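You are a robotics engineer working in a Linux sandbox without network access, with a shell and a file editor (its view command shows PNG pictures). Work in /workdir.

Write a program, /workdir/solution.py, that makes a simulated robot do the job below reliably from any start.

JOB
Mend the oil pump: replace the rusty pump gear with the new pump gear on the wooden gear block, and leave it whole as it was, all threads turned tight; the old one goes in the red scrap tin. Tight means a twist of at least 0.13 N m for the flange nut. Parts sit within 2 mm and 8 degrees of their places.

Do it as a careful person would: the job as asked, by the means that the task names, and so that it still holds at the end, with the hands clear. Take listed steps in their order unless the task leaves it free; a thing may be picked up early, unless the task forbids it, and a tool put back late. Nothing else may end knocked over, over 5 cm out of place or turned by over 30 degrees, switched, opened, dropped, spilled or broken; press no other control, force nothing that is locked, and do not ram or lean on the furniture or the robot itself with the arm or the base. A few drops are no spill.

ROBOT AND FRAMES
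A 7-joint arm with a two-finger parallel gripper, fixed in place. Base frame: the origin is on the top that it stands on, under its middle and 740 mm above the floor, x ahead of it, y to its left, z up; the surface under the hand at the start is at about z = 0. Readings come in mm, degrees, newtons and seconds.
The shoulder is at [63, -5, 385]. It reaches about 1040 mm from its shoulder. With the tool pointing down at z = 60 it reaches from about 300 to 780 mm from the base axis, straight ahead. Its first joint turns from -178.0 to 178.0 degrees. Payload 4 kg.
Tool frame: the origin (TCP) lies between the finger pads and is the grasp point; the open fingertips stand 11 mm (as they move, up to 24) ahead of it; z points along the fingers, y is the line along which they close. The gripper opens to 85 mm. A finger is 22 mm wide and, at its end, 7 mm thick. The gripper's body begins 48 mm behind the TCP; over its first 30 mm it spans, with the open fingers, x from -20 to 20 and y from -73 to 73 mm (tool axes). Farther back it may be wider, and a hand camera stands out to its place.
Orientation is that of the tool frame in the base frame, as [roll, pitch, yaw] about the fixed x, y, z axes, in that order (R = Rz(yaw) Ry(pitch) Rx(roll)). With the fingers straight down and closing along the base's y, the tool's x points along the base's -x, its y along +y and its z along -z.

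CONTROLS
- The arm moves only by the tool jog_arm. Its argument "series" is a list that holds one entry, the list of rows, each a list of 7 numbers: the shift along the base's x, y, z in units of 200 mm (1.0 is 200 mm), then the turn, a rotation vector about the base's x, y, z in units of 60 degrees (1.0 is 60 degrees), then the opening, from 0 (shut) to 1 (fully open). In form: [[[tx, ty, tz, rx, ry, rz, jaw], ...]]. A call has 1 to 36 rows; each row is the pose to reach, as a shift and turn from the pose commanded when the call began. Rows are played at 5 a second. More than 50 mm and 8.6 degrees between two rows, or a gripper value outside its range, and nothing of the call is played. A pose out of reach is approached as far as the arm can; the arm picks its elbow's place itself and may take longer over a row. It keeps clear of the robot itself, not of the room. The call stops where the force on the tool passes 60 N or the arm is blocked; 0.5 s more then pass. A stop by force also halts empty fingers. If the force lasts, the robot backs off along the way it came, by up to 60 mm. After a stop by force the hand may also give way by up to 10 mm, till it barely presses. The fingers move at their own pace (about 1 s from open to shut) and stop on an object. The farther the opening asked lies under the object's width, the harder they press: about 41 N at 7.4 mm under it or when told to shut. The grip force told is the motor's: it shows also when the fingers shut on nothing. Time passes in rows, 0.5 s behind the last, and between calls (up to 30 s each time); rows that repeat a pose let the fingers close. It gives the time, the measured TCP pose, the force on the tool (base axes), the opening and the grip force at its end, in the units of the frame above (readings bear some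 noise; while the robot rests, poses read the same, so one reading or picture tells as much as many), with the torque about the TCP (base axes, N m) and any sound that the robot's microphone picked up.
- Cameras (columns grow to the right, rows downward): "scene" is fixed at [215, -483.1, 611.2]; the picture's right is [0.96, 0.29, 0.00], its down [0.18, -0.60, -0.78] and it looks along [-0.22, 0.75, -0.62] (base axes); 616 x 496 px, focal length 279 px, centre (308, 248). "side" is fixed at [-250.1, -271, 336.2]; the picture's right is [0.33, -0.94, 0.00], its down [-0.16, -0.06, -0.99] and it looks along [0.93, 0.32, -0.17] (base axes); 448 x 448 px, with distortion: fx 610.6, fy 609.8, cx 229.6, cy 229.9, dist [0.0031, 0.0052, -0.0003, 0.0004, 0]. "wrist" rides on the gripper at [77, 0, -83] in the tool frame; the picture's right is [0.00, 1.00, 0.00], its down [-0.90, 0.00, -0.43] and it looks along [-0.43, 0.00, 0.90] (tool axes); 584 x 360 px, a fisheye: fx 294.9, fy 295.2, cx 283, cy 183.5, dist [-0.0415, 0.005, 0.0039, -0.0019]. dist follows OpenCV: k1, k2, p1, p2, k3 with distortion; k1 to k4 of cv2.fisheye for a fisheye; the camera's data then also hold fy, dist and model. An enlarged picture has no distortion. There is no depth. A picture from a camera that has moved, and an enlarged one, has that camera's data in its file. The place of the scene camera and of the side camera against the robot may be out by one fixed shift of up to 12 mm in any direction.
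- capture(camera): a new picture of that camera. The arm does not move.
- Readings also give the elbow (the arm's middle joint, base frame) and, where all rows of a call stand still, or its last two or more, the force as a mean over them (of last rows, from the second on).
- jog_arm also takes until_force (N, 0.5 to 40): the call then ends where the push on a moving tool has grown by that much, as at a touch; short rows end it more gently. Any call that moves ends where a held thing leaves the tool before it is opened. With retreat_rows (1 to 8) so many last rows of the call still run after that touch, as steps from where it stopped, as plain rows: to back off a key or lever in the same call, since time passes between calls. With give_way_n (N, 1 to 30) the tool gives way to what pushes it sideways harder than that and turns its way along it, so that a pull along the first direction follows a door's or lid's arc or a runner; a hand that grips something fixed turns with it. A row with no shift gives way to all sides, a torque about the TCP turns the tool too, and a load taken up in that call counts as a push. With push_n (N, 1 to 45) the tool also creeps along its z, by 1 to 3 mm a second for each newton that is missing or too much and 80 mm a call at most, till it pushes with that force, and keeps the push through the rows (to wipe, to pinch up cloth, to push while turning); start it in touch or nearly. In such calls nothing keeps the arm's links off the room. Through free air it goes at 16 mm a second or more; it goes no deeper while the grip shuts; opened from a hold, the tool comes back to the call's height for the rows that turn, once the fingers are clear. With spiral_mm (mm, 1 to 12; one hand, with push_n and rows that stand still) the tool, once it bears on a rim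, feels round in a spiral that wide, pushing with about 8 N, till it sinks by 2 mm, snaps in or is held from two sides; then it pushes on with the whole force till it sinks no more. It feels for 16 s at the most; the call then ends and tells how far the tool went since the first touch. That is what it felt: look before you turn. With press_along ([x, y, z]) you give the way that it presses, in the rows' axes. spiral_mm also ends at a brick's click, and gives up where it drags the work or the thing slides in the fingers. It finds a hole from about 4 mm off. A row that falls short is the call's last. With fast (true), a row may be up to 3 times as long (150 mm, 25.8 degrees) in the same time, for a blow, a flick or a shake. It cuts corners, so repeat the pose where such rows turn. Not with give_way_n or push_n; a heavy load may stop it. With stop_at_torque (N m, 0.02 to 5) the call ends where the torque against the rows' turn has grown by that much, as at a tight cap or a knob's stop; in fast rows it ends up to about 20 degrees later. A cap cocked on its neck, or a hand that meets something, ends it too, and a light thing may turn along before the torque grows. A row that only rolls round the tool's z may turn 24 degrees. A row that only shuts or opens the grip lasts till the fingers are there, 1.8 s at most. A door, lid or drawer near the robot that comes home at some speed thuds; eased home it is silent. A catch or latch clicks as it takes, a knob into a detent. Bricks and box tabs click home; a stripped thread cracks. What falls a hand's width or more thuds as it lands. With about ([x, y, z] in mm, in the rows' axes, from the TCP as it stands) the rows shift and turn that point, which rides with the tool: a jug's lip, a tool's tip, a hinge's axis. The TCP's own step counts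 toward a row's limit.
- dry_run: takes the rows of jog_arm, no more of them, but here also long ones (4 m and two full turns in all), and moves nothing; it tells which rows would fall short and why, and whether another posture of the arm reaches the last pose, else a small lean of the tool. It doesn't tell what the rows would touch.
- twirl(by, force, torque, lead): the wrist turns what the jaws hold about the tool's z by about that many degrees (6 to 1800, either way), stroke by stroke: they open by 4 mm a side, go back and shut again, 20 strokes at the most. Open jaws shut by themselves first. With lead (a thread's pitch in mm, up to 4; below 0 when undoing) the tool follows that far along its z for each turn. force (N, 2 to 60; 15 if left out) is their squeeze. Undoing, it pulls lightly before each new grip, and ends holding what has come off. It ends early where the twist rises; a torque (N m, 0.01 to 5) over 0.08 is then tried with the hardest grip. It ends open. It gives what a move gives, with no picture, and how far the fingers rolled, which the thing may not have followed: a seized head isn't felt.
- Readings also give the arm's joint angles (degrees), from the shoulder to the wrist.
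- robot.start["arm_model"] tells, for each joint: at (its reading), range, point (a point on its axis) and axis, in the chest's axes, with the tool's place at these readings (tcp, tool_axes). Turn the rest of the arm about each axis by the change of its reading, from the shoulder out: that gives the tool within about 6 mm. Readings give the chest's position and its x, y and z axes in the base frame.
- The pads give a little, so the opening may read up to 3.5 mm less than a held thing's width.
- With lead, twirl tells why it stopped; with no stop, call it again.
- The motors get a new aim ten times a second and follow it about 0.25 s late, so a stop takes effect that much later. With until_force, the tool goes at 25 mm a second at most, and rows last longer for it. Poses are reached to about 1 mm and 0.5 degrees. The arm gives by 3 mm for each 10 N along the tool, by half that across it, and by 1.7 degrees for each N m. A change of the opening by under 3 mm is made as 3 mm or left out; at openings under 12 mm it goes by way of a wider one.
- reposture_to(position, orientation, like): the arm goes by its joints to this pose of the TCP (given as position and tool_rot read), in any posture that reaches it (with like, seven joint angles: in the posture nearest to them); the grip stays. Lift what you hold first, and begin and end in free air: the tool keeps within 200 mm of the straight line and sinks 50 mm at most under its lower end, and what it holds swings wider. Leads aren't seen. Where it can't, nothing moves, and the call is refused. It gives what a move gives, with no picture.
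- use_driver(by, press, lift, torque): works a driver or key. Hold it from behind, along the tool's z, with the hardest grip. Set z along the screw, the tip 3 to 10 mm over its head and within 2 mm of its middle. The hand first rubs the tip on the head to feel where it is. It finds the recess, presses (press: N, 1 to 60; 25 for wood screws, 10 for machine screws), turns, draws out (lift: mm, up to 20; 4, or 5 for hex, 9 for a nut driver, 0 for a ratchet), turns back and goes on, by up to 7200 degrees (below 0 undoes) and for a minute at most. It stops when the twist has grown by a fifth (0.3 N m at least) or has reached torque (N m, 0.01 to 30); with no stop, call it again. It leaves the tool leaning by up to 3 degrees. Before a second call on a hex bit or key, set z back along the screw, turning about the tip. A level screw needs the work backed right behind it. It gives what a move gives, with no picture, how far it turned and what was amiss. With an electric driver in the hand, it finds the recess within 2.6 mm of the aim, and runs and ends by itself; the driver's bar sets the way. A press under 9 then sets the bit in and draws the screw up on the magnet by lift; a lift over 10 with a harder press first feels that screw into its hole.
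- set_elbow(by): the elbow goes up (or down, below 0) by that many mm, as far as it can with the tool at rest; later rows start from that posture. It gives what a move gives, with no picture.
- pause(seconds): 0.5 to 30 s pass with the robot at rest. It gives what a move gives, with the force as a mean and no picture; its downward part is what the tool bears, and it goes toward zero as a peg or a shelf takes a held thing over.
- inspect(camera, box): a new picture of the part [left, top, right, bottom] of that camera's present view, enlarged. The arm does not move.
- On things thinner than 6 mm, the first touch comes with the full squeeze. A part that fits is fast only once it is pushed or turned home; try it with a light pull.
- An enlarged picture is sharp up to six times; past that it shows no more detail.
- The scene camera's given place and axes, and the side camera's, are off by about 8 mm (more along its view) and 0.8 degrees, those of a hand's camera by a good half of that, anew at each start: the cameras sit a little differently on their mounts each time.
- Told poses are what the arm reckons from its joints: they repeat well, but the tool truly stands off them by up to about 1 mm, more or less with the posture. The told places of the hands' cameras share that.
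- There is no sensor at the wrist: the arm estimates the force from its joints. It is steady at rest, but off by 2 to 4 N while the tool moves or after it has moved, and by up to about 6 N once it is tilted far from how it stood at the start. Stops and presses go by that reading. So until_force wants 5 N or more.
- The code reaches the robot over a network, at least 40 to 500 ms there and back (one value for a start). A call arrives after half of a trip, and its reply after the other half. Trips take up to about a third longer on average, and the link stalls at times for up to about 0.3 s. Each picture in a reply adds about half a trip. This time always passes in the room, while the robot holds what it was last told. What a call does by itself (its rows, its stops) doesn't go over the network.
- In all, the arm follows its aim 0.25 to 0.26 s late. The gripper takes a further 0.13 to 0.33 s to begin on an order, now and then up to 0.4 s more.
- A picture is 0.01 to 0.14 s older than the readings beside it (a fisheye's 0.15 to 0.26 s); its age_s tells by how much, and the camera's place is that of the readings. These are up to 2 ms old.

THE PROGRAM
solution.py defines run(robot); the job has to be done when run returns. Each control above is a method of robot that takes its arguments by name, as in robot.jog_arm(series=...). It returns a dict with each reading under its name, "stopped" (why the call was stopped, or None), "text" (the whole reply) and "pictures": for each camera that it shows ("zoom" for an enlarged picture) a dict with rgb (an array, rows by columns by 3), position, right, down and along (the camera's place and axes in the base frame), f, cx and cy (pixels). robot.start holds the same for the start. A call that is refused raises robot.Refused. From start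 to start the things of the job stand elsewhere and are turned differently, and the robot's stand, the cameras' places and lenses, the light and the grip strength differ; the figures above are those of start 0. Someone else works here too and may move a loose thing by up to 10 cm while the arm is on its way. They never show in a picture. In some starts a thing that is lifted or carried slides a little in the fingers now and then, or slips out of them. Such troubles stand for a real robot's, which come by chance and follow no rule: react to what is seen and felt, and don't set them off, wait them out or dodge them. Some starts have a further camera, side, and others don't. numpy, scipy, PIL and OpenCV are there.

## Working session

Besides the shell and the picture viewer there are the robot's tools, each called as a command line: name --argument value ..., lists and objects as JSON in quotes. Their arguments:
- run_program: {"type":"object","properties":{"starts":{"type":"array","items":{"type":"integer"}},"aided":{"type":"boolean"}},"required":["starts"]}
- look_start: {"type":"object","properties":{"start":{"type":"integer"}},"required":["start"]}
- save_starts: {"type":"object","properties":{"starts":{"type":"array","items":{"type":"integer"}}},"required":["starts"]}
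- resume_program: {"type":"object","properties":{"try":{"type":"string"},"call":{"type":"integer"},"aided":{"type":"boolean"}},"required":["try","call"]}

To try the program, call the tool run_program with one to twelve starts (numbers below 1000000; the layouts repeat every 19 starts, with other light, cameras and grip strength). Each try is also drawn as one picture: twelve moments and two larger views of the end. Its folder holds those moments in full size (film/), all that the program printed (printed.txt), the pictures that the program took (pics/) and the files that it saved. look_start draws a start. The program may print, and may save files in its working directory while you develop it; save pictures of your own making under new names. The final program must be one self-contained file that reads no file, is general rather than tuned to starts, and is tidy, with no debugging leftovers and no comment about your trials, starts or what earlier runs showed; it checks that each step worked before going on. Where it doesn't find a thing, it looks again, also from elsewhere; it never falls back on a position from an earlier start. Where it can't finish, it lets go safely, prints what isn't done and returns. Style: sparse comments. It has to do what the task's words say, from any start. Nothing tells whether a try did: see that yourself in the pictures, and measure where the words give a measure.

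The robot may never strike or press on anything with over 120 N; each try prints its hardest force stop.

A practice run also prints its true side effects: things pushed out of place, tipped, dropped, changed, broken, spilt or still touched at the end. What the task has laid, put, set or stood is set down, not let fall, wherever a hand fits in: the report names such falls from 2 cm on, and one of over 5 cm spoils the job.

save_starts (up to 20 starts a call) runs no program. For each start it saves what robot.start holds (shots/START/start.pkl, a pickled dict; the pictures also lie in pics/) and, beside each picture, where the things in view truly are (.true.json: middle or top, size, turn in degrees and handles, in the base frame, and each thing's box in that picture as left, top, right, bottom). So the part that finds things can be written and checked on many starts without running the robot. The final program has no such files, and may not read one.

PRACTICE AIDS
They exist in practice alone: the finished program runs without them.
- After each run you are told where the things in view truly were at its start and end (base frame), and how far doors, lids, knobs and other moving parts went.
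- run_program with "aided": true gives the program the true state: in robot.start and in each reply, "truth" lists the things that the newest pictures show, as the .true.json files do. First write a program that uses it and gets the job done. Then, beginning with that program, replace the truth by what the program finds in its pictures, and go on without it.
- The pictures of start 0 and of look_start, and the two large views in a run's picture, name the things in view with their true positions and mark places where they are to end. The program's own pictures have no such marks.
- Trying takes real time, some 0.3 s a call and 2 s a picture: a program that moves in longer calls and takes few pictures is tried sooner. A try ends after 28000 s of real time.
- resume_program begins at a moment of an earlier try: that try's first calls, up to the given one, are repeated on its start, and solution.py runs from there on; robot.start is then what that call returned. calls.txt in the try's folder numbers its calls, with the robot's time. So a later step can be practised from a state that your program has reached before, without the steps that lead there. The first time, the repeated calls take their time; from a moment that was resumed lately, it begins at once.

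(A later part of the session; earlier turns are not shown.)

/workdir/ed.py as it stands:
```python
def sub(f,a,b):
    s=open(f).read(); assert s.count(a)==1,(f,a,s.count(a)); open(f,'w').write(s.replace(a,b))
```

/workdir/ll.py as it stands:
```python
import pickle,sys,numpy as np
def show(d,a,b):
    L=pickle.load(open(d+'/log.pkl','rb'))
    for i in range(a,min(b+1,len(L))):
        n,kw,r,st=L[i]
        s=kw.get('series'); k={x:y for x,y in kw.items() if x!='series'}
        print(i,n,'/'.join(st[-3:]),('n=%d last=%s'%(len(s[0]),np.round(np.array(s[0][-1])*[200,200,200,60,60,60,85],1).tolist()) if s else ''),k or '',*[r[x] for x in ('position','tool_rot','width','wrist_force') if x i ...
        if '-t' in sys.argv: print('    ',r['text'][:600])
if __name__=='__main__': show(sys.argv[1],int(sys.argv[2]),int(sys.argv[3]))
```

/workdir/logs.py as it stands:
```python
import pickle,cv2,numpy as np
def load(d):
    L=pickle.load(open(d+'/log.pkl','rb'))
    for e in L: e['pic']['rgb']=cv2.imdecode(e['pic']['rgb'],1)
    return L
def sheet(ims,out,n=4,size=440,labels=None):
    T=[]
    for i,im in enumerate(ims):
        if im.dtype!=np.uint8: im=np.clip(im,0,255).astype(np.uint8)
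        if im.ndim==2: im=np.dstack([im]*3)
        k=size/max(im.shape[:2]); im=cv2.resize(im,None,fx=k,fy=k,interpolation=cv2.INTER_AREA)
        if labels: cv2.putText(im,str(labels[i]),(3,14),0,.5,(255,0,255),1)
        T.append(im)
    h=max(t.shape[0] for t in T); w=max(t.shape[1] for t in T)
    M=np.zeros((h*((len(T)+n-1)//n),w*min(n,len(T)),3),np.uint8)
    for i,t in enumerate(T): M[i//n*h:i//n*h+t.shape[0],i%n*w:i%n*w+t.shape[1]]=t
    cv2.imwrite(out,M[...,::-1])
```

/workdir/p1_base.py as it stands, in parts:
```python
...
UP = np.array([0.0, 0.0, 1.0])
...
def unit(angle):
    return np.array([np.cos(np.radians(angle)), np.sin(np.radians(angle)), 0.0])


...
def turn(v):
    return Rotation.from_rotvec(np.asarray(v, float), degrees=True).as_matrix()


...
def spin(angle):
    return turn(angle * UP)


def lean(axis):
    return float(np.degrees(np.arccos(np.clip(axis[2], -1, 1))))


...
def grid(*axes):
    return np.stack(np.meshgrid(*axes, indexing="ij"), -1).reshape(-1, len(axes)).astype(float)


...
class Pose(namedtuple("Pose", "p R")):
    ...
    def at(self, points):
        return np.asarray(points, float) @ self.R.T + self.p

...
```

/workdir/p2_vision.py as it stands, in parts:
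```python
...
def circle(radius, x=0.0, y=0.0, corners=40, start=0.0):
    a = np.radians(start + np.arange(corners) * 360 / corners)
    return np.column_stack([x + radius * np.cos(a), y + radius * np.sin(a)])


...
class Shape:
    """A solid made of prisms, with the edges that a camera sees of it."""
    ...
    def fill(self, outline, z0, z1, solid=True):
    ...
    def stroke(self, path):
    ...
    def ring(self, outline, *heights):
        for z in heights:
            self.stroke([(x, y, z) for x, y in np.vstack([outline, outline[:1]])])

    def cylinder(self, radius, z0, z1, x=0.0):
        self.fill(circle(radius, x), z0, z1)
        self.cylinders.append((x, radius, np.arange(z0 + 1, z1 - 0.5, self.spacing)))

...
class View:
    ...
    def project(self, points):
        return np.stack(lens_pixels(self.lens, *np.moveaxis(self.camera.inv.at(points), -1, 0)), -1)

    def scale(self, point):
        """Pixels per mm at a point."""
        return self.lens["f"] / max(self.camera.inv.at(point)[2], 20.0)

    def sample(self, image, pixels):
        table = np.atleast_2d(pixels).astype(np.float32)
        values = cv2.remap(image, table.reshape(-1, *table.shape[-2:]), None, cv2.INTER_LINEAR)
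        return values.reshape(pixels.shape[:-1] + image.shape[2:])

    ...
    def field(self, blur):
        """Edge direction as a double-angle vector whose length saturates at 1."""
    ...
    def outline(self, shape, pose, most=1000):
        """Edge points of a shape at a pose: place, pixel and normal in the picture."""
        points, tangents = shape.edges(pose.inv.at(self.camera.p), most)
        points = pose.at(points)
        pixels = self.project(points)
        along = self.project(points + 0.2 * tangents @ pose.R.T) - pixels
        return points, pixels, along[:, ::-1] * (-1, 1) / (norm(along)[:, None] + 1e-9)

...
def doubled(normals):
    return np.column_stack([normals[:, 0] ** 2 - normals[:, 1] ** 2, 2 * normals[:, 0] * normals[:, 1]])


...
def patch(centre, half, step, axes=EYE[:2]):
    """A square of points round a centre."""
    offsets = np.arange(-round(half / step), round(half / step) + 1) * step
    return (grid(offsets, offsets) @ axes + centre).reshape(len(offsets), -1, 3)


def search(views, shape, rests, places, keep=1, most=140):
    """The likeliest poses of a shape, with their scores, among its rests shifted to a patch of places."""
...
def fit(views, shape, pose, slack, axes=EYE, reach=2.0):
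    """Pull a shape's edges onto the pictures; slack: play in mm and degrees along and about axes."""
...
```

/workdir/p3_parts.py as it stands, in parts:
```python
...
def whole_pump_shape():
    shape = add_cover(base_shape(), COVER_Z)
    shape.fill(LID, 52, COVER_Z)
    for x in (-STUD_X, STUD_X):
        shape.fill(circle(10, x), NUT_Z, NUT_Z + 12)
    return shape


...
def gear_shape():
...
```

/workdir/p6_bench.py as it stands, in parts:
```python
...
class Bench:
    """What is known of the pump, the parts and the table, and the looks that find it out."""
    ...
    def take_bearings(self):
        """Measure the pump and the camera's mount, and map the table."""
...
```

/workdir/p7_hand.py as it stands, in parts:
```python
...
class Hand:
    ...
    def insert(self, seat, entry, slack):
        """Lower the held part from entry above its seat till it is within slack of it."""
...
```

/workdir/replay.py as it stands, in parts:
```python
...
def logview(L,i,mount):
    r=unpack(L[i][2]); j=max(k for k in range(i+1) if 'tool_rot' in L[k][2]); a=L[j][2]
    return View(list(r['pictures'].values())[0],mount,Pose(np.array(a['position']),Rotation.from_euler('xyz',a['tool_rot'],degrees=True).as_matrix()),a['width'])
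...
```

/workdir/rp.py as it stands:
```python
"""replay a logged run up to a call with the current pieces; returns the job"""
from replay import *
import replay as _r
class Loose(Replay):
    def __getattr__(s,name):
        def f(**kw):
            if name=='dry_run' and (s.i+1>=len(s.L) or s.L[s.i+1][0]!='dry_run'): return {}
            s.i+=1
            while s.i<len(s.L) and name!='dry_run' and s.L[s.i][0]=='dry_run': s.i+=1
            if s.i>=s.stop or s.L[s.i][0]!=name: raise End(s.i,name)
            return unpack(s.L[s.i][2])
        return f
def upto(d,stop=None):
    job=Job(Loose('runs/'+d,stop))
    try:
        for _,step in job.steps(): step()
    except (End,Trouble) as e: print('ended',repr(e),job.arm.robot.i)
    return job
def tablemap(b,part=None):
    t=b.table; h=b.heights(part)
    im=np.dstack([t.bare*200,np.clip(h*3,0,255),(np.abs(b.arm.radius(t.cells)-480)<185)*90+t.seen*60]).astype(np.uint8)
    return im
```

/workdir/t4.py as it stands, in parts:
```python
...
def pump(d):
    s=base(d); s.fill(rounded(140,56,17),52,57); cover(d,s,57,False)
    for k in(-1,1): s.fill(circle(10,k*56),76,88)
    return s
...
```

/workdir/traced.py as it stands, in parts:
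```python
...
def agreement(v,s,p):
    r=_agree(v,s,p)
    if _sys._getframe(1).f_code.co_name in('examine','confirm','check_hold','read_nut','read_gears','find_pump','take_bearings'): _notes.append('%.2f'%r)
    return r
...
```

```bash
cd /workdir; cat > tt.sh <<'E'
#!/bin/bash
# tt.sh run first_call [last_call]
awk -v a=${2:-0} -v b=${3:-99999} '($1+0>=a && $1+0<=b) || $1 !~ /^[0-9]+$/' runs/$1/trace.txt | grep -v -E "${X:-^$}" | sed -E -e 's/^([0-9]+) [0-9]+ /\1 /' -e 's/\.0\b//g' -e 's/ method//' -e 's/, / /g' -e 's/ +$//' -e 's/ jog_arm//' -e 's/  +/  /g' -e 's/ F \[[^]]*\]//' -e 's/ w ([0-9]+\.[0-9])0/ w\1/' -e "s/\[\('the tool went since the first touch'/went/" | cut -c1-${W:-200}
E
./tt.sh 016_start0 205; echo; ./tt.sh 016_start2 135; echo;  ./tt.sh 016_start15 145
```

```text
207  insert P(474 134.8 57 y44.8 l0) 41.00 1.50
209  check_hold [0.4 -0.3 23.7] lean 0.03 yaw 0.10 0.74 0.74 0.74
211  ! touch  [473.9 134 81] w56.0
217 examine P(474 134.8 57 y44.8 l0) True P(474.6 134.6 57.1 y44.5 l1) true(474 134 69 y-135 l0) 0.73
217 do_up_nut flange nut
217  transfer flange nut
218  choose_grip T(414 234.8 28.2 y16 l0) 0 34
220  confirm True P(413.5 235.6 -0 y46.9 l0) true(413 235 6 y46 l0) 0.67
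223  insert P(513.8 174.2 85 y34.2 l0) 12 3
225  check_hold [0.2 -0.2 28.7] lean 0.23 yaw -30.43 0.66 0.66 0.66
227  ! touch  [513.7 174 114.1] w16.8
231  read_nut True P(513.8 174.2 84.9 y34.4 l0) true(513 174 91 y34 l0) 0.73
262  spin_nut flange nut -1 10 -> T(0 0 28.2 y-90 l0)
263  ! twirl the twist at the wrist rose to the torque asked for  [513.7 174.4 103.7] w26.0 [('fingers rolled' 375) ('strokes' 5)]
267  read_nut True P(513.8 174.2 77 y17.7 l0) true(513 174 82 y17 l0) 0.64
267 do_up_nut flange nut
267  transfer flange nut
268  choose_grip T(354 184.8 28.2 y15 l0) 0 34
270  confirm True P(354.9 186.3 -0 y45.9 l0) true(354 186 6 y45 l0) 0.66
273  insert P(434.3 95.3 85 y27.9 l0) 12 3
275  check_hold [-0.4 -0.2 28.8] lean 0.35 yaw -29.94 0.69 0.68 0.68
277  ! touch  [435 94.8 113.5] w16.8
281  read_nut True P(434.3 95.3 84.5 y28.6 l0) true(434 95 91 y28 l0) 0.67
309  spin_nut flange nut -1 9 -> T(0 0 28.2 y-90 l0)
310  ! twirl the twist at the wrist rose to the torque asked for  [434.9 94.7 103.3] w26.0 [('fingers rolled' 539) ('strokes' 6)]
314  read_nut True P(434.3 95.3 75.5 y9.2 l0) true(434 95 82 y9 l0) 0.62

135  transfer flange nut
138  ! touch  [504.7 326.2 28.5] w16.8
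140  set_down P(505.1 325.7 0 y45.3 l0) -> True
140 transfer pump cover
141  choose_grip T(615.1 275.7 80.8 y45 l0) 0 70
143  confirm True P(615.1 275.7 57.1 y45 l0) true(615 276 69 y-135 l0) 0.79
149  ! touch  [694.6 185.5 23.7] w56.0
151  set_down P(695.1 185.7 0 y44.8 l0) -> True
151 transfer wear plate
152  choose_grip T(615.1 275.7 72.8 y45 l0) 0 70
154  confirm True P(615.2 275.6 54.4 y44.9 l0) true(615 276 55 y-135 l0) 0.63
160  ! touch  [485.1 415.8 20.2] w56.0
162  set_down P(485.1 415.7 2.5 y44.8 l0) -> True
164 read_gears P(627.8 288.4 42 y9 l0) 0.72 -0.01 P(602.3 263 42 y26.8 l0) 0.62 0.77 0.72 0.62
166 see_tin [552.1 92.7 0] -> P(557.1 102.7 0 y40 l0)
166 transfer rusty gear
167  choose_grip T(602.3 263 79.3 y27 l0) 0 28
169  confirm True P(602.4 263 42 y26.8 l0) true(602 263 42 y-117 l0) 0.41
174  see_tin [557.1 102.7 0] -> P(557.1 105.2 0 y40 l0)
176  ! touch  [557.2 104.9 69.6] w12.8
178  set_down P(557.1 105.2 32 y12.6 l0) -> True
178 transfer new gear
178  hunt new gear
182  examine P(428.8 301.7 28.2 y21.4 l0) True P(429.2 302 28.7 y21.4 l1) true(428 302 28 y-159 l0) 0.48
183  choose_grip T(428.8 301.9 66 y39 l1) 0 28
185  confirm True P(429 302 28.8 y21.6 l1) true(428 302 28 y-159 l0) 0.58
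188  insert P(602.3 263 42 y26.7 l0) 44 2
190  check_hold [0.1 -0.3 37.3] lean 0.10 yaw 18.28 0.46 0.46 0.46
196 read_gears P(627.8 288.4 42 y9 l0) 0.70 -0.00 P(602.3 263 42 y26.4 l0) 0.66 -0.01 0.70 0.66
196 transfer wear plate
197  choose_grip T(485.1 415.7 20.8 y45 l0) 0 70
199  confirm True P(485.3 415.8 2.3 y44.9 l0) true(485 416 3 y-135 l0) 0.82
202  insert P(615.1 275.7 54.5 y44.8 l0) 46.00 1.50
203  ! the held thing left the tool  [558.4 347.8 121] w19.2
203  insert raised Slipped()
203  lose wear plate
205  hunt wear plate
209  examine P(558.4 347.9 2.8 y44.8 l0) False P(558.4 347.9 2.8 y44.8 l0) true(527 379 9 y-141 l13) 0.27
224  tiles [558.4 347.9 2.8] 220.00
224  guesses False 0.89 P(526.6 379 9.1 y38.5 l14) 0.89 P(526.6 379 9.1 y38.5 l14) 0.46 P(616.7 273.9 51.8 y45 l3) 0.42 P(616.8 274 51.9 y45 l3)
228  examine P(526.6 379 9.1 y38.5 l14) True P(526.6 379 8.1 y38.7 l14) true(527 379 9 y-141 l13) 0.87
228 transfer raised Trouble('the fingers cannot get at the wear plate')

148  ! touch  [100.1 530.9 23.1] w55.9
150  set_down P(99.7 530.3 0 y90 l0) -> True
150 transfer wear plate
151  choose_grip T(239.7 530.3 72.8 y90 l0) 0 70
153  confirm True P(239.7 530.5 54.7 y90 l0) true(240 530 55 y-90 l0) 0.64
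159  ! touch  [-10.6 510.8 20.2] w55.9
161  set_down P(-10.3 510.3 2.5 y90 l0) -> True
163 read_gears P(239.7 548.3 42 y18.2 l0) 0.74 -0.02 P(239.7 512.3 42 y0 l0) 0.64 0.75 0.74 0.64
165 see_tin [324.7 346.3 0] -> P(322.2 363.8 0 y95 l0)
165 transfer rusty gear
166  choose_grip T(239.7 512.3 79.3 y72 l0) 0 28
168  confirm True P(239.5 512.6 42 y0.1 l0) true(240 512 42 y-72 l0) 0.40
172  ! the held thing left the tool  [239.2 512.3 143] w0.0
172  lose rusty gear
174  hunt rusty gear
178  examine P(239.3 512.3 80 y0.4 l0) False P(239.3 512.3 80 y0.4 l0) true(240 515 59 y-75 l16) 0.24
193  tiles [239.3 512.3 80] 220.00
193  guesses False 0.28 P(241.4 610.9 40.2 y175.4 l88) 0.28 P(241.1 610.9 40.9 y174.7 l88) 0.26 P(236.1 611 38.2 y176.6 l88) 0.25 P(275.5 503 34.5 y89.9 l90)
197  examine P(241.4 610.9 40.2 y175.4 l88) False P(239.3 512.3 80 y0.4 l0)  0.22
201  examine P(275.5 503 34.5 y89.9 l90) False P(239.3 512.3 80 y0.4 l0) true(240 515 59 y-75 l16) 0.22
201  guesses True 0.32 P(467.9 427.5 37.1 y-61.5 l78) 0.31 P(237.7 611.5 43.9 y154.9 l84) 0.31 P(467.4 428 38.3 y-77.2 l78) 0.27 P(245.4 613.5 23.2 y154.9 l82)
205  examine P(467.9 427.5 37.1 y-61.5 l78) False P(239.3 512.3 80 y0.4 l0)  0.23
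209  examine P(237.7 611.5 43.9 y154.9 l84) False P(239.3 512.3 80 y0.4 l0) true(240 515 59 y-75 l16) 0.23
224  tiles [239.7 530.3 -0] 330.00
224  guesses False 0.30 P(239.2 611.4 40.7 y155.4 l85) 0.29 P(276.5 518.8 28.7 y93.2 l89) 0.29 P(239.4 611.3 40.6 y158.8 l85) 0.29 P(235.7 610.6 40.6 y-173.1 l90)
228  examine P(239.2 611.4 40.7 y155.4 l85) False P(239.3 512.3 80 y0.4 l0) true(240 515 59 y-75 l16) 0.22
232  examine P(276.5 518.8 28.7 y93.2 l89) False P(239.3 512.3 80 y0.4 l0) true(240 515 59 y-75 l16) 0.19
232  guesses True 0.34 P(232 613.6 20.4 y154.2 l81) 0.33 P(233.7 613.6 20.3 y153.2 l81) 0.32 P(233.2 613.2 22.1 y158.8 l80) 0.32 P(233.3 613.2 22.2 y159.1 l80)
236  examine P(232 613.6 20.4 y154.2 l81) False P(239.3 512.3 80 y0.4 l0)  0.24
251  tiles [7.5 477.1 0] 330.00
251  guesses False 0.35 P(233.1 611 36.3 y-178.3 l88) 0.35 P(232.9 611 36.5 y-177.8 l88) 0.35 P(233.1 611 36.3 y-178.1 l88) 0.34 P(230.2 610.7 33.8 y-175.7 l89)
255  examine P(233.1 611 36.3 y-178.3 l88) False P(239.3 512.3 80 y0.4 l0)  0.21
256  hunt raised Trouble('the arm did not get where it was sent')
256 transfer raised Trouble('the arm did not get where it was sent')
```

```bash
cd /workdir; cat > pic.py <<'E'
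"""pic.py run:call ... -> v/a.png"""
import sys,pickle,cv2
from logs import sheet
ims=[];C={}
for a in sys.argv[1:]:
    d,i=a.split(':'); L=C.setdefault(d,None) or pickle.load(open('runs/%s/log.pkl'%d,'rb')); C[d]=L
    i=int(i)
    while not L[i][2].get('pictures'): i-=1
    ims.append(cv2.imdecode(list(L[i][2]['pictures'].values())[0]['rgb'],1))
n=min(len(ims),4); sheet(ims,'v/a.png',n,400 if n>2 else 520)
E
python pic.py 016_start2:226 016_start2:228 016_start15:176 016_start15:178; python ll.py runs/016_start15 169 175; python ll.py runs/016_start15 254 257 -j
```

```text
169 jog_arm grasp/fly/play n=2 last=[-0.0, 0.4, -10.9, 0.0, 0.1, 0.1, 28.0]  [239.5, 512.9, 103.4] [179.9, 0.0, 71.9] 27.5 [0.2, 1.9, 1.1]  
170 jog_arm grasp/feel/play n=2 last=[0.0, -0.1, -24.0, 0.0, 0.0, 0.1, 28.0] {'until_force': 7} [239.2, 512.3, 79.0] [179.8, 0.1, 71.9] 27.5 [0.0, 0.9, 0.5]  
171 jog_arm grasp/grip/play n=1 last=[0.0, 0.0, 0.0, 0.0, 0.0, 0.0, 0.0]  [239.5, 512.3, 79.3] [179.8, 0.0, 72.4] 12.8 [0.8, 0.9, 0.3]  
172 jog_arm travel/fly/play n=14 last=[82.6, -148.8, 86.0, 0.0, -0.0, -16.5, 0.0]  [239.2, 512.3, 143.0] [179.9, 0.0, 72.4] 0.0 [0.0, 0.8, -0.8] stopped in row 6: the held thing left the tool; the commanded pose is now the measured one 
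173 jog_arm let_go/grip/play n=1 last=[0.0, 0.0, 0.0, 0.0, 0.0, 0.0, 28.0]  [239.2, 512.3, 143.0] [179.9, 0.0, 72.4] 28.1 [0.0, 0.8, -0.8]  
174 jog_arm let_go/fly/play n=3 last=[-0.1, 0.0, 35.0, 0.0, 0.0, 0.0, 28.0]  [239.9, 512.0, 177.9] [179.9, 0.0, 72.4] 28.1 [0.5, -1.0, -0.2]  
175 jog_arm travel/fly/play n=8 last=[-0.1, 0.1, -28.0, -0.0, 0.1, 53.3, 85.0]  [238.9, 512.0, 149.6] [-179.8, 0.1, 125.6] 85.2 [-0.6, -0.7, -0.6]  
254 jog_arm travel/fly/play n=15 last=[0.0, 0.2, 0.0, 0.1, -0.0, 110.0, 85.0]  [232.9, 611.2, 130.1] [-179.9, 0.1, 129.1] 85.2 [0.6, -0.9, 0.9]  [62, 64, -31, 59, 31, 64, 38]
255 inspect examine/look/zoom  {'camera': 'wrist', 'box': [209, 100, 361, 252]}  []
256 jog_arm travel/fly/play n=19 last=[-311.2, -390.8, -0.0, 0.0, 0.0, 47.9, 85.0]  [-75.4, 269.2, 130.2] [179.9, 0.1, 171.6] 85.2 [0.8, 0.6, -0.6]  [94, 36, -30, 133, 50, 23, 5]
257 jog_arm withdraw/fly/play n=5 last=[0.0, 0.0, 89.8, 0.0, 0.0, 0.0, 85.0]  [-75.4, 269.2, 219.6] [179.9, 0.1, 171.6] 85.2 [0.0, 0.7, 1.6]  [78, 25, -50, 127, 31, 40, 22]
```

View /workdir/v/a.png

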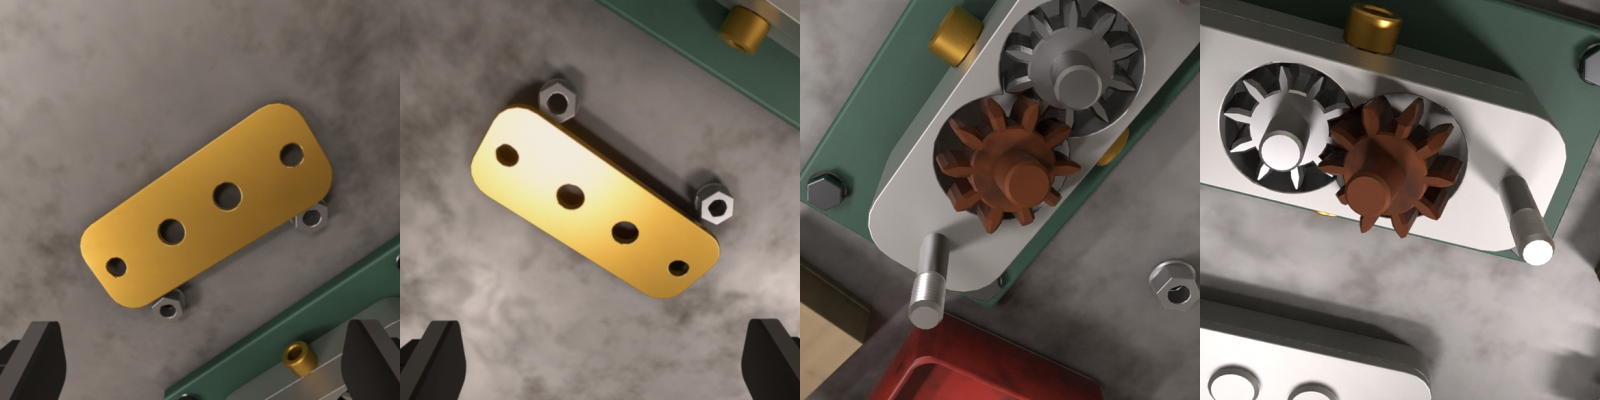

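```bash
cd /workdir
cat > gv.py <<'E'
from rp import *
import re
def mount_of(d):
    import os
    f='v/mount_%s.pkl'%d
    if not os.path.exists(f):
        b=Bench(Loose('runs/'+d))
        b.map_table=lambda looks:None
        b.take_bearings(); pickle.dump((tuple(b.eye.mount),tuple(b.pump)),open(f,'wb'))
    return [Pose(*x) for x in pickle.load(open(f,'rb'))]
_L={}
def log(d):
    if d not in _L: _L[d]=pickle.load(open('runs/%s/log.pkl'%d,'rb'))
    return _L[d]
def views(d,*ii): return [logview(log(d),i,mount_of(d)[0]) for i in ii]
def dirs(step,most):
    return [turn(t*unit(a)) for t in np.arange(0,most+1,step) for a in np.linspace(0,360,max(1,round(360*np.sin(np.radians(t))/step)),endpoint=False)]
E
grep -h -E "examine.*True" runs/016_start{0,1,3,4}/trace.txt | cut -c1-150 | grep -v -E "( 5[45]\.[0-9] y| 57\.[0-9] y)"; grep -c "lose" runs/016*/trace.txt; grep -n "examine.*True" runs/016_start{1,3}/trace.txt | cut -c1-40
```

```text
167 375   examine P(324.8 103.6 26.2 y8.6 l2) True P(326.0 103.1 27.6 y9.3 l1) true(325 103 28 y9 l0) 0.51
198 422   examine P(239.2 612.0 42.6 y-1.3 l0) True P(239.5 612.3 41.7 y-1.5 l0) true(239 612 42 y-74 l0) 0.38
214 446   examine P(129.3 494.4 29.5 y26.5 l1) True P(128.2 494.4 27.3 y27.0 l0) true(128 494 28 y63 l0) 0.49
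197 378   examine P(223.2 397.7 20.6 y143.6 l90) True P(223.1 397.6 18.9 y141.6 l90) true(224 397 20 y-38 l90) 0.46
212 406   examine P(351.5 341.0 22.1 y-51.0 l53) True P(351.7 341.4 21.9 y-49.4 l53) true(352 340 22 y131 l127) 0.42
284 518    examine P(15.8 404.3 -0.6 y36.8 l5) True P(15.5 405.4 -0.0 y36.7 l2) true(16 405 6 y-142 l0) 0.68
182 396   examine P(354.7 558.2 28.3 y17.1 l0) True P(354.7 558.0 27.6 y17.1 l1) true(354 558 28 y17 l0) 0.51
runs/016_start0/trace.txt:0
runs/016_start1/trace.txt:1
runs/016_start15/trace.txt:2
runs/016_start2/trace.txt:1
runs/016_start3/trace.txt:0
runs/016_start4/trace.txt:0
runs/016_start1/trace.txt:40:198 422   e
runs/016_start1/trace.txt:48:214 446   e
runs/016_start1/trace.txt:60:244 493 exa
runs/016_start1/trace.txt:67:260 518 exa
runs/016_start3/trace.txt:40:197 378   e
runs/016_start3/trace.txt:47:212 406   e
runs/016_start3/trace.txt:60:242 453 exa
runs/016_start3/trace.txt:67:258 477 exa
runs/016_start3/trace.txt:76:284 518    
```

```bash
cd /workdir; cat > t14.py <<'E'
from gv import *
G=gear_shape()
cases=[('016_start0',(165,167),(326,103.1,27.6),0),('016_start3',(195,197),(223.1,397.6,18.9),90),('016_start3',(210,212),(351.7,341.4,21.9),53),('016_start15',(176,178),(240,515,59),16),('016_start1',(196,198),(239.5,612.3,41.7),0)]
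ims=[]; out=[]
for d,ii,p,t in cases:
    V=views(d,*ii); p=np.array(p,float)
    rests=[Pose(np.zeros(3),spin(a)@turn((0,t,0))@spin(r)) for a in (range(0,360,10) if t else [0]) for r in range(0,36,6)]
    c=[fit(V,G,q,(3,3,3,5,5,5)) for _,q in search(V,G,rests,patch(p,3,1),4)]
    pose=max(c,key=lambda q:agreement(V,G,q)); print(d,pose.p,lean(pose.axis),agreement(V,G,pose))
    out.append((d,ii,tuple(pose)))
    for v in V:
        im=v.rgb.copy(); _,px,nm=v.outline(G,pose); s=(v.sample(v.field(max(1,.2*v.scale(pose.p))),px)*doubled(nm)).sum(1)
        for u,k in zip(px,s): cv2.circle(im,tuple((u*16).astype(int).tolist()),22,(0,255,0) if k>0.45 else (255,255,0) if k>0.15 else (255,0,0),-1,shift=4)
        c=v.project(pose.p).astype(int); h=int(36*v.scale(pose.p)); ims.append(im[max(c[1]-h,0):c[1]+h,max(c[0]-h,0):c[0]+h])
pickle.dump(out,open('v/gears.pkl','wb'))
sheet(ims[:8],'v/a.png',4,400)
E
time python t14.py
```

```text
016_start0 [325.97 103.13  27.66] 0.8422665996012347 0.5147968303622366
016_start3 [223.15 397.52  18.79] 89.79782939950074 0.440148071295171
016_start3 [351.64 341.36  21.91] 52.69158378118109 0.4240578809982667
016_start15 [239.71 515.14  59.31] 15.84302453593926 0.430631859500253
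016_start1 [239.53 612.31  41.66] 0.3242251705777783 0.3774643441940835
real	0m29.583s
user	0m33.112s
sys	0m1.984s
```

View /workdir/v/a.png

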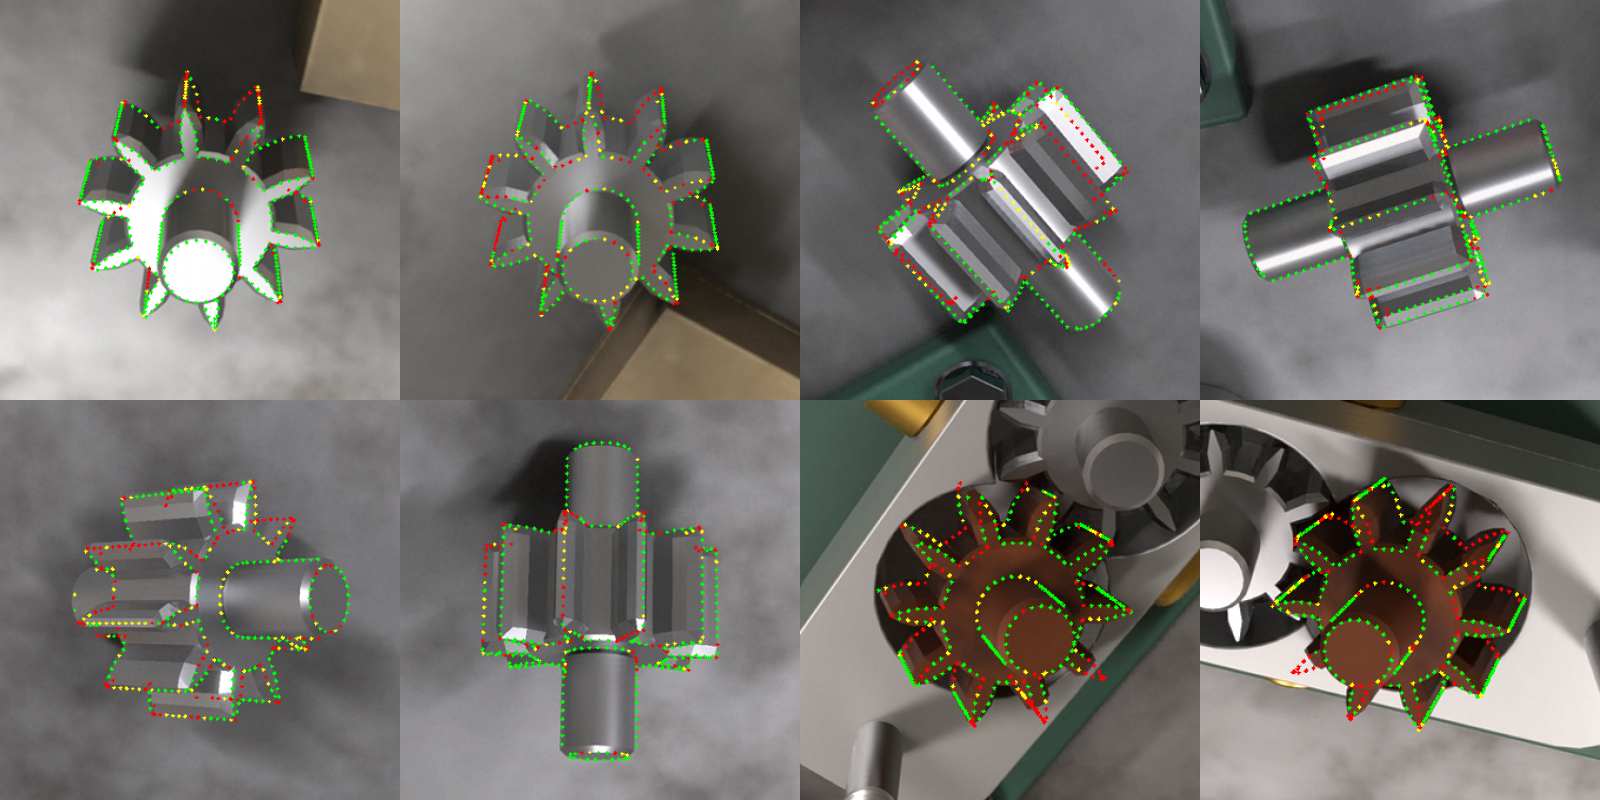

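```bash
cd /workdir; cat > t15.py <<'E'
from gv import *
cases=[(views(d,*ii),Pose(*p)) for d,ii,p in pickle.load(open('v/gears.pkl','rb'))]
cases.append((views('016_start4',180,182),Pose(np.array([354.7,558,27.6]),spin(17.1))))
def make(P,lines=('tip',),only=None):
    s=Shape((21,21),-28,28,1.5)
    flank=np.array([(P['root'],P['w0'],10),(P['mid'],P['w1'],10),(P['tip'],P['w2'],10-P['bev'])])
    tooth=np.vstack([flank*(1,-1,1),flank[::-1],P['root']*unit(18)+10*UP]); T=np.vstack([tooth@spin(a).T for a in range(0,360,36)])
    s.fill(T[:,:2],-10+P['bev']/2,10-P['bev']/2); s.fill(circle(12),-10,10)
    s.cylinder(6.5,10,28); s.cylinder(6.5,-28,-10)
    if only: s.cylinders=[]
    for k in (1,-1):
        if only in(None,'face'): s.stroke(np.vstack([T,T[:1]])*(1,1,k))
        if only in(None,'end'): s.ring(circle(5.5),28*k)
        if only in(None,'foot'): s.ring(circle(6.5),10*k)
        if only=='cham': s.ring(circle(6.5),27*k)
    for a in range(0,360,36):
        for nm,pts in (('tip',[flank[2]*(1,0,1)]),('mid',[flank[1],flank[1]*(1,-1,1)]),('root',[flank[0],flank[0]*(1,-1,1)])):
            if (nm in lines and not only) or nm==only:
                for q in pts: q=spin(a)@q; s.stroke([q*(1,1,-1),q])
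    return s
P=dict(root=12.3,w0=1.2,mid=16.5,w1=1.2,tip=20.9,w2=0.2,bev=0.)
idx=[0,1,2,5]
def score(P,lines=('tip',)): s=make(P,lines); return np.mean([agreement(cases[i][0],s,cases[i][1]) for i in idx])
for it in range(3):
    best=score(P)
    for k in P:
        for d in (0.3,-0.3):
            while True:
                Q=dict(P); Q[k]+=d*(2 if k in('mid','bev') else 1 if k in('root','tip') else .5); v=score(Q)
                if v>best+5e-4: P,best=Q,v
                else: break
    s=make(P); cases=[(V,fit(V,s,p,(3,3,3,5,5,5),reach=1)) for V,p in cases]
    print({k:round(v,2) for k,v in P.items()},[round(agreement(V,s,p),2) for V,p in cases])
for only in('face','end','foot','cham','tip','mid','root'):
    s=make(P,only=only); print(only,[round(agreement(V,s,p),2) for V,p in cases])
E
time python t15.py; python - <<'E'
import sys; sys.path.insert(0,'/workdir')
from gv import *
ims=[]
for (d,ii,p),k in zip(pickle.load(open('v/gears.pkl','rb'))[1:4],(1,0,1)):
    v=views(d,ii[k])[0]; c=v.project(p[0]).astype(int); h=int(30*v.scale(p[0])); ims.append(np.clip(v.rgb[max(c[1]-h,0):c[1]+h,max(c[0]-h,0):c[0]+h]*1.4,0,255).astype(np.uint8))
sheet(ims,'v/a.png',3,500)
E
```

```text
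{'root': 12.3, 'w0': 1.05, 'mid': 16.5, 'w1': 1.2, 'tip': 20.9, 'w2': 0.2, 'bev': 0.0} [np.float64(0.5), np.float64(0.46), np.float64(0.43), np.float64(0.42), np.float64(0.37), np.float64(0.52)]
{'root': 12.3, 'w0': 1.05, 'mid': 16.5, 'w1': 1.2, 'tip': 20.9, 'w2': 0.2, 'bev': 0.0} [np.float64(0.5), np.float64(0.46), np.float64(0.43), np.float64(0.42), np.float64(0.37), np.float64(0.52)]
{'root': 12.6, 'w0': 1.05, 'mid': 16.5, 'w1': 1.2, 'tip': 20.9, 'w2': 0.2, 'bev': 0.0} [np.float64(0.52), np.float64(0.46), np.float64(0.42), np.float64(0.43), np.float64(0.38), np.float64(0.51)]
face [np.float64(0.48), np.float64(0.36), np.float64(0.39), np.float64(0.37), np.float64(0.37), np.float64(0.5)]
end [np.float64(0.67), np.float64(0.51), np.float64(0.6), np.float64(0.65), np.float64(0.64), np.float64(0.73)]
foot [np.float64(0.51), np.float64(0.24), np.float64(0.57), np.float64(0.44), np.float64(0.66), np.float64(0.48)]
cham [np.float64(0.52), np.float64(0.24), np.float64(0.41), np.float64(0.47), np.float64(0.46), np.float64(0.55)]
tip [np.float64(0.49), np.float64(0.62), np.float64(0.36), np.float64(0.47), np.float64(0.25), np.float64(0.45)]
mid [np.float64(0.09), np.float64(0.37), np.float64(0.23), np.float64(0.1), np.float64(-0.08), np.float64(0.07)]
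root [np.float64(0.27), np.float64(0.36), np.float64(0.2), np.float64(0.33), np.float64(0.25), np.float64(0.23)]
real	0m11.519s
user	0m12.611s
sys	0m0.849s
```

View /workdir/v/a.png

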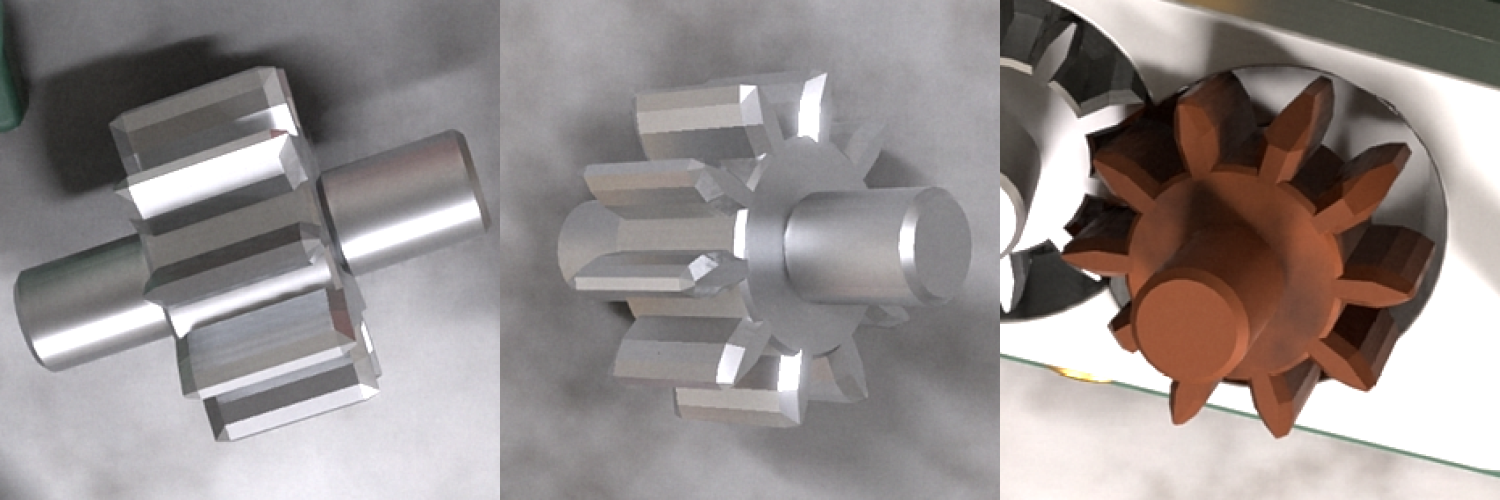

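```bash
cd /workdir; cat > t16.py <<'E'
from gv import *
d='016_start0'; L=log(d); m,pump=mount_of(d)
ii=[i for i in range(19,31) if L[i][0]=='inspect']; V=views(d,*ii); print(ii)
def sc(make,*ranges):
    best=max(((agreement(V,make(*a),pump),a) for a in itertools.product(*ranges)),key=lambda x:x[0]); return best
class S(Shape):
    def __init__(s): s.__dict__=dict(B.__dict__); s.points=np.zeros((0,3)); s.tangents=np.zeros((0,3)); s.spacing=1; s.cylinders=[]
B=whole_pump_shape()
def port(r,y,z):
    s=S()
    for k in(1,-1): c=circle(r); c=np.vstack([c,c[:1]]); s.stroke(np.c_[c[:,0],np.full(41,k*y),c[:,1]+z])
    return s
print(sc(port,np.arange(6,10.1,1),np.arange(32,46,1.),np.arange(22,42,1.)))
ims=[]
a=np.arange(-110,110,.4); b=np.arange(-65,65,.4); cells=pump.at(grid(b,a,[15])[:,[1,0,2]]).reshape(len(b),len(a),3)
for v in V[1:5]:
    im=v.sample(v.rgb,v.project(cells)).copy()
    for x in range(-100,101,20): im[:,int((x+110)/.4)]//=2
    for y in range(-60,61,20): im[int((y+65)/.4)]//=2
    ims.append(im)
cv2.imwrite('v/a.png',np.vstack([np.hstack(ims[:2]),np.hstack(ims[2:])])[...,::-1])
E
time python t16.py
```

```text
[19, 21, 23, 25, 27, 29]
(np.float64(0.7580914430770638), (np.float64(6.0), np.float64(38.0), np.float64(25.0)))
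real	0m5.973s
user	0m6.056s
sys	0m0.147s
```

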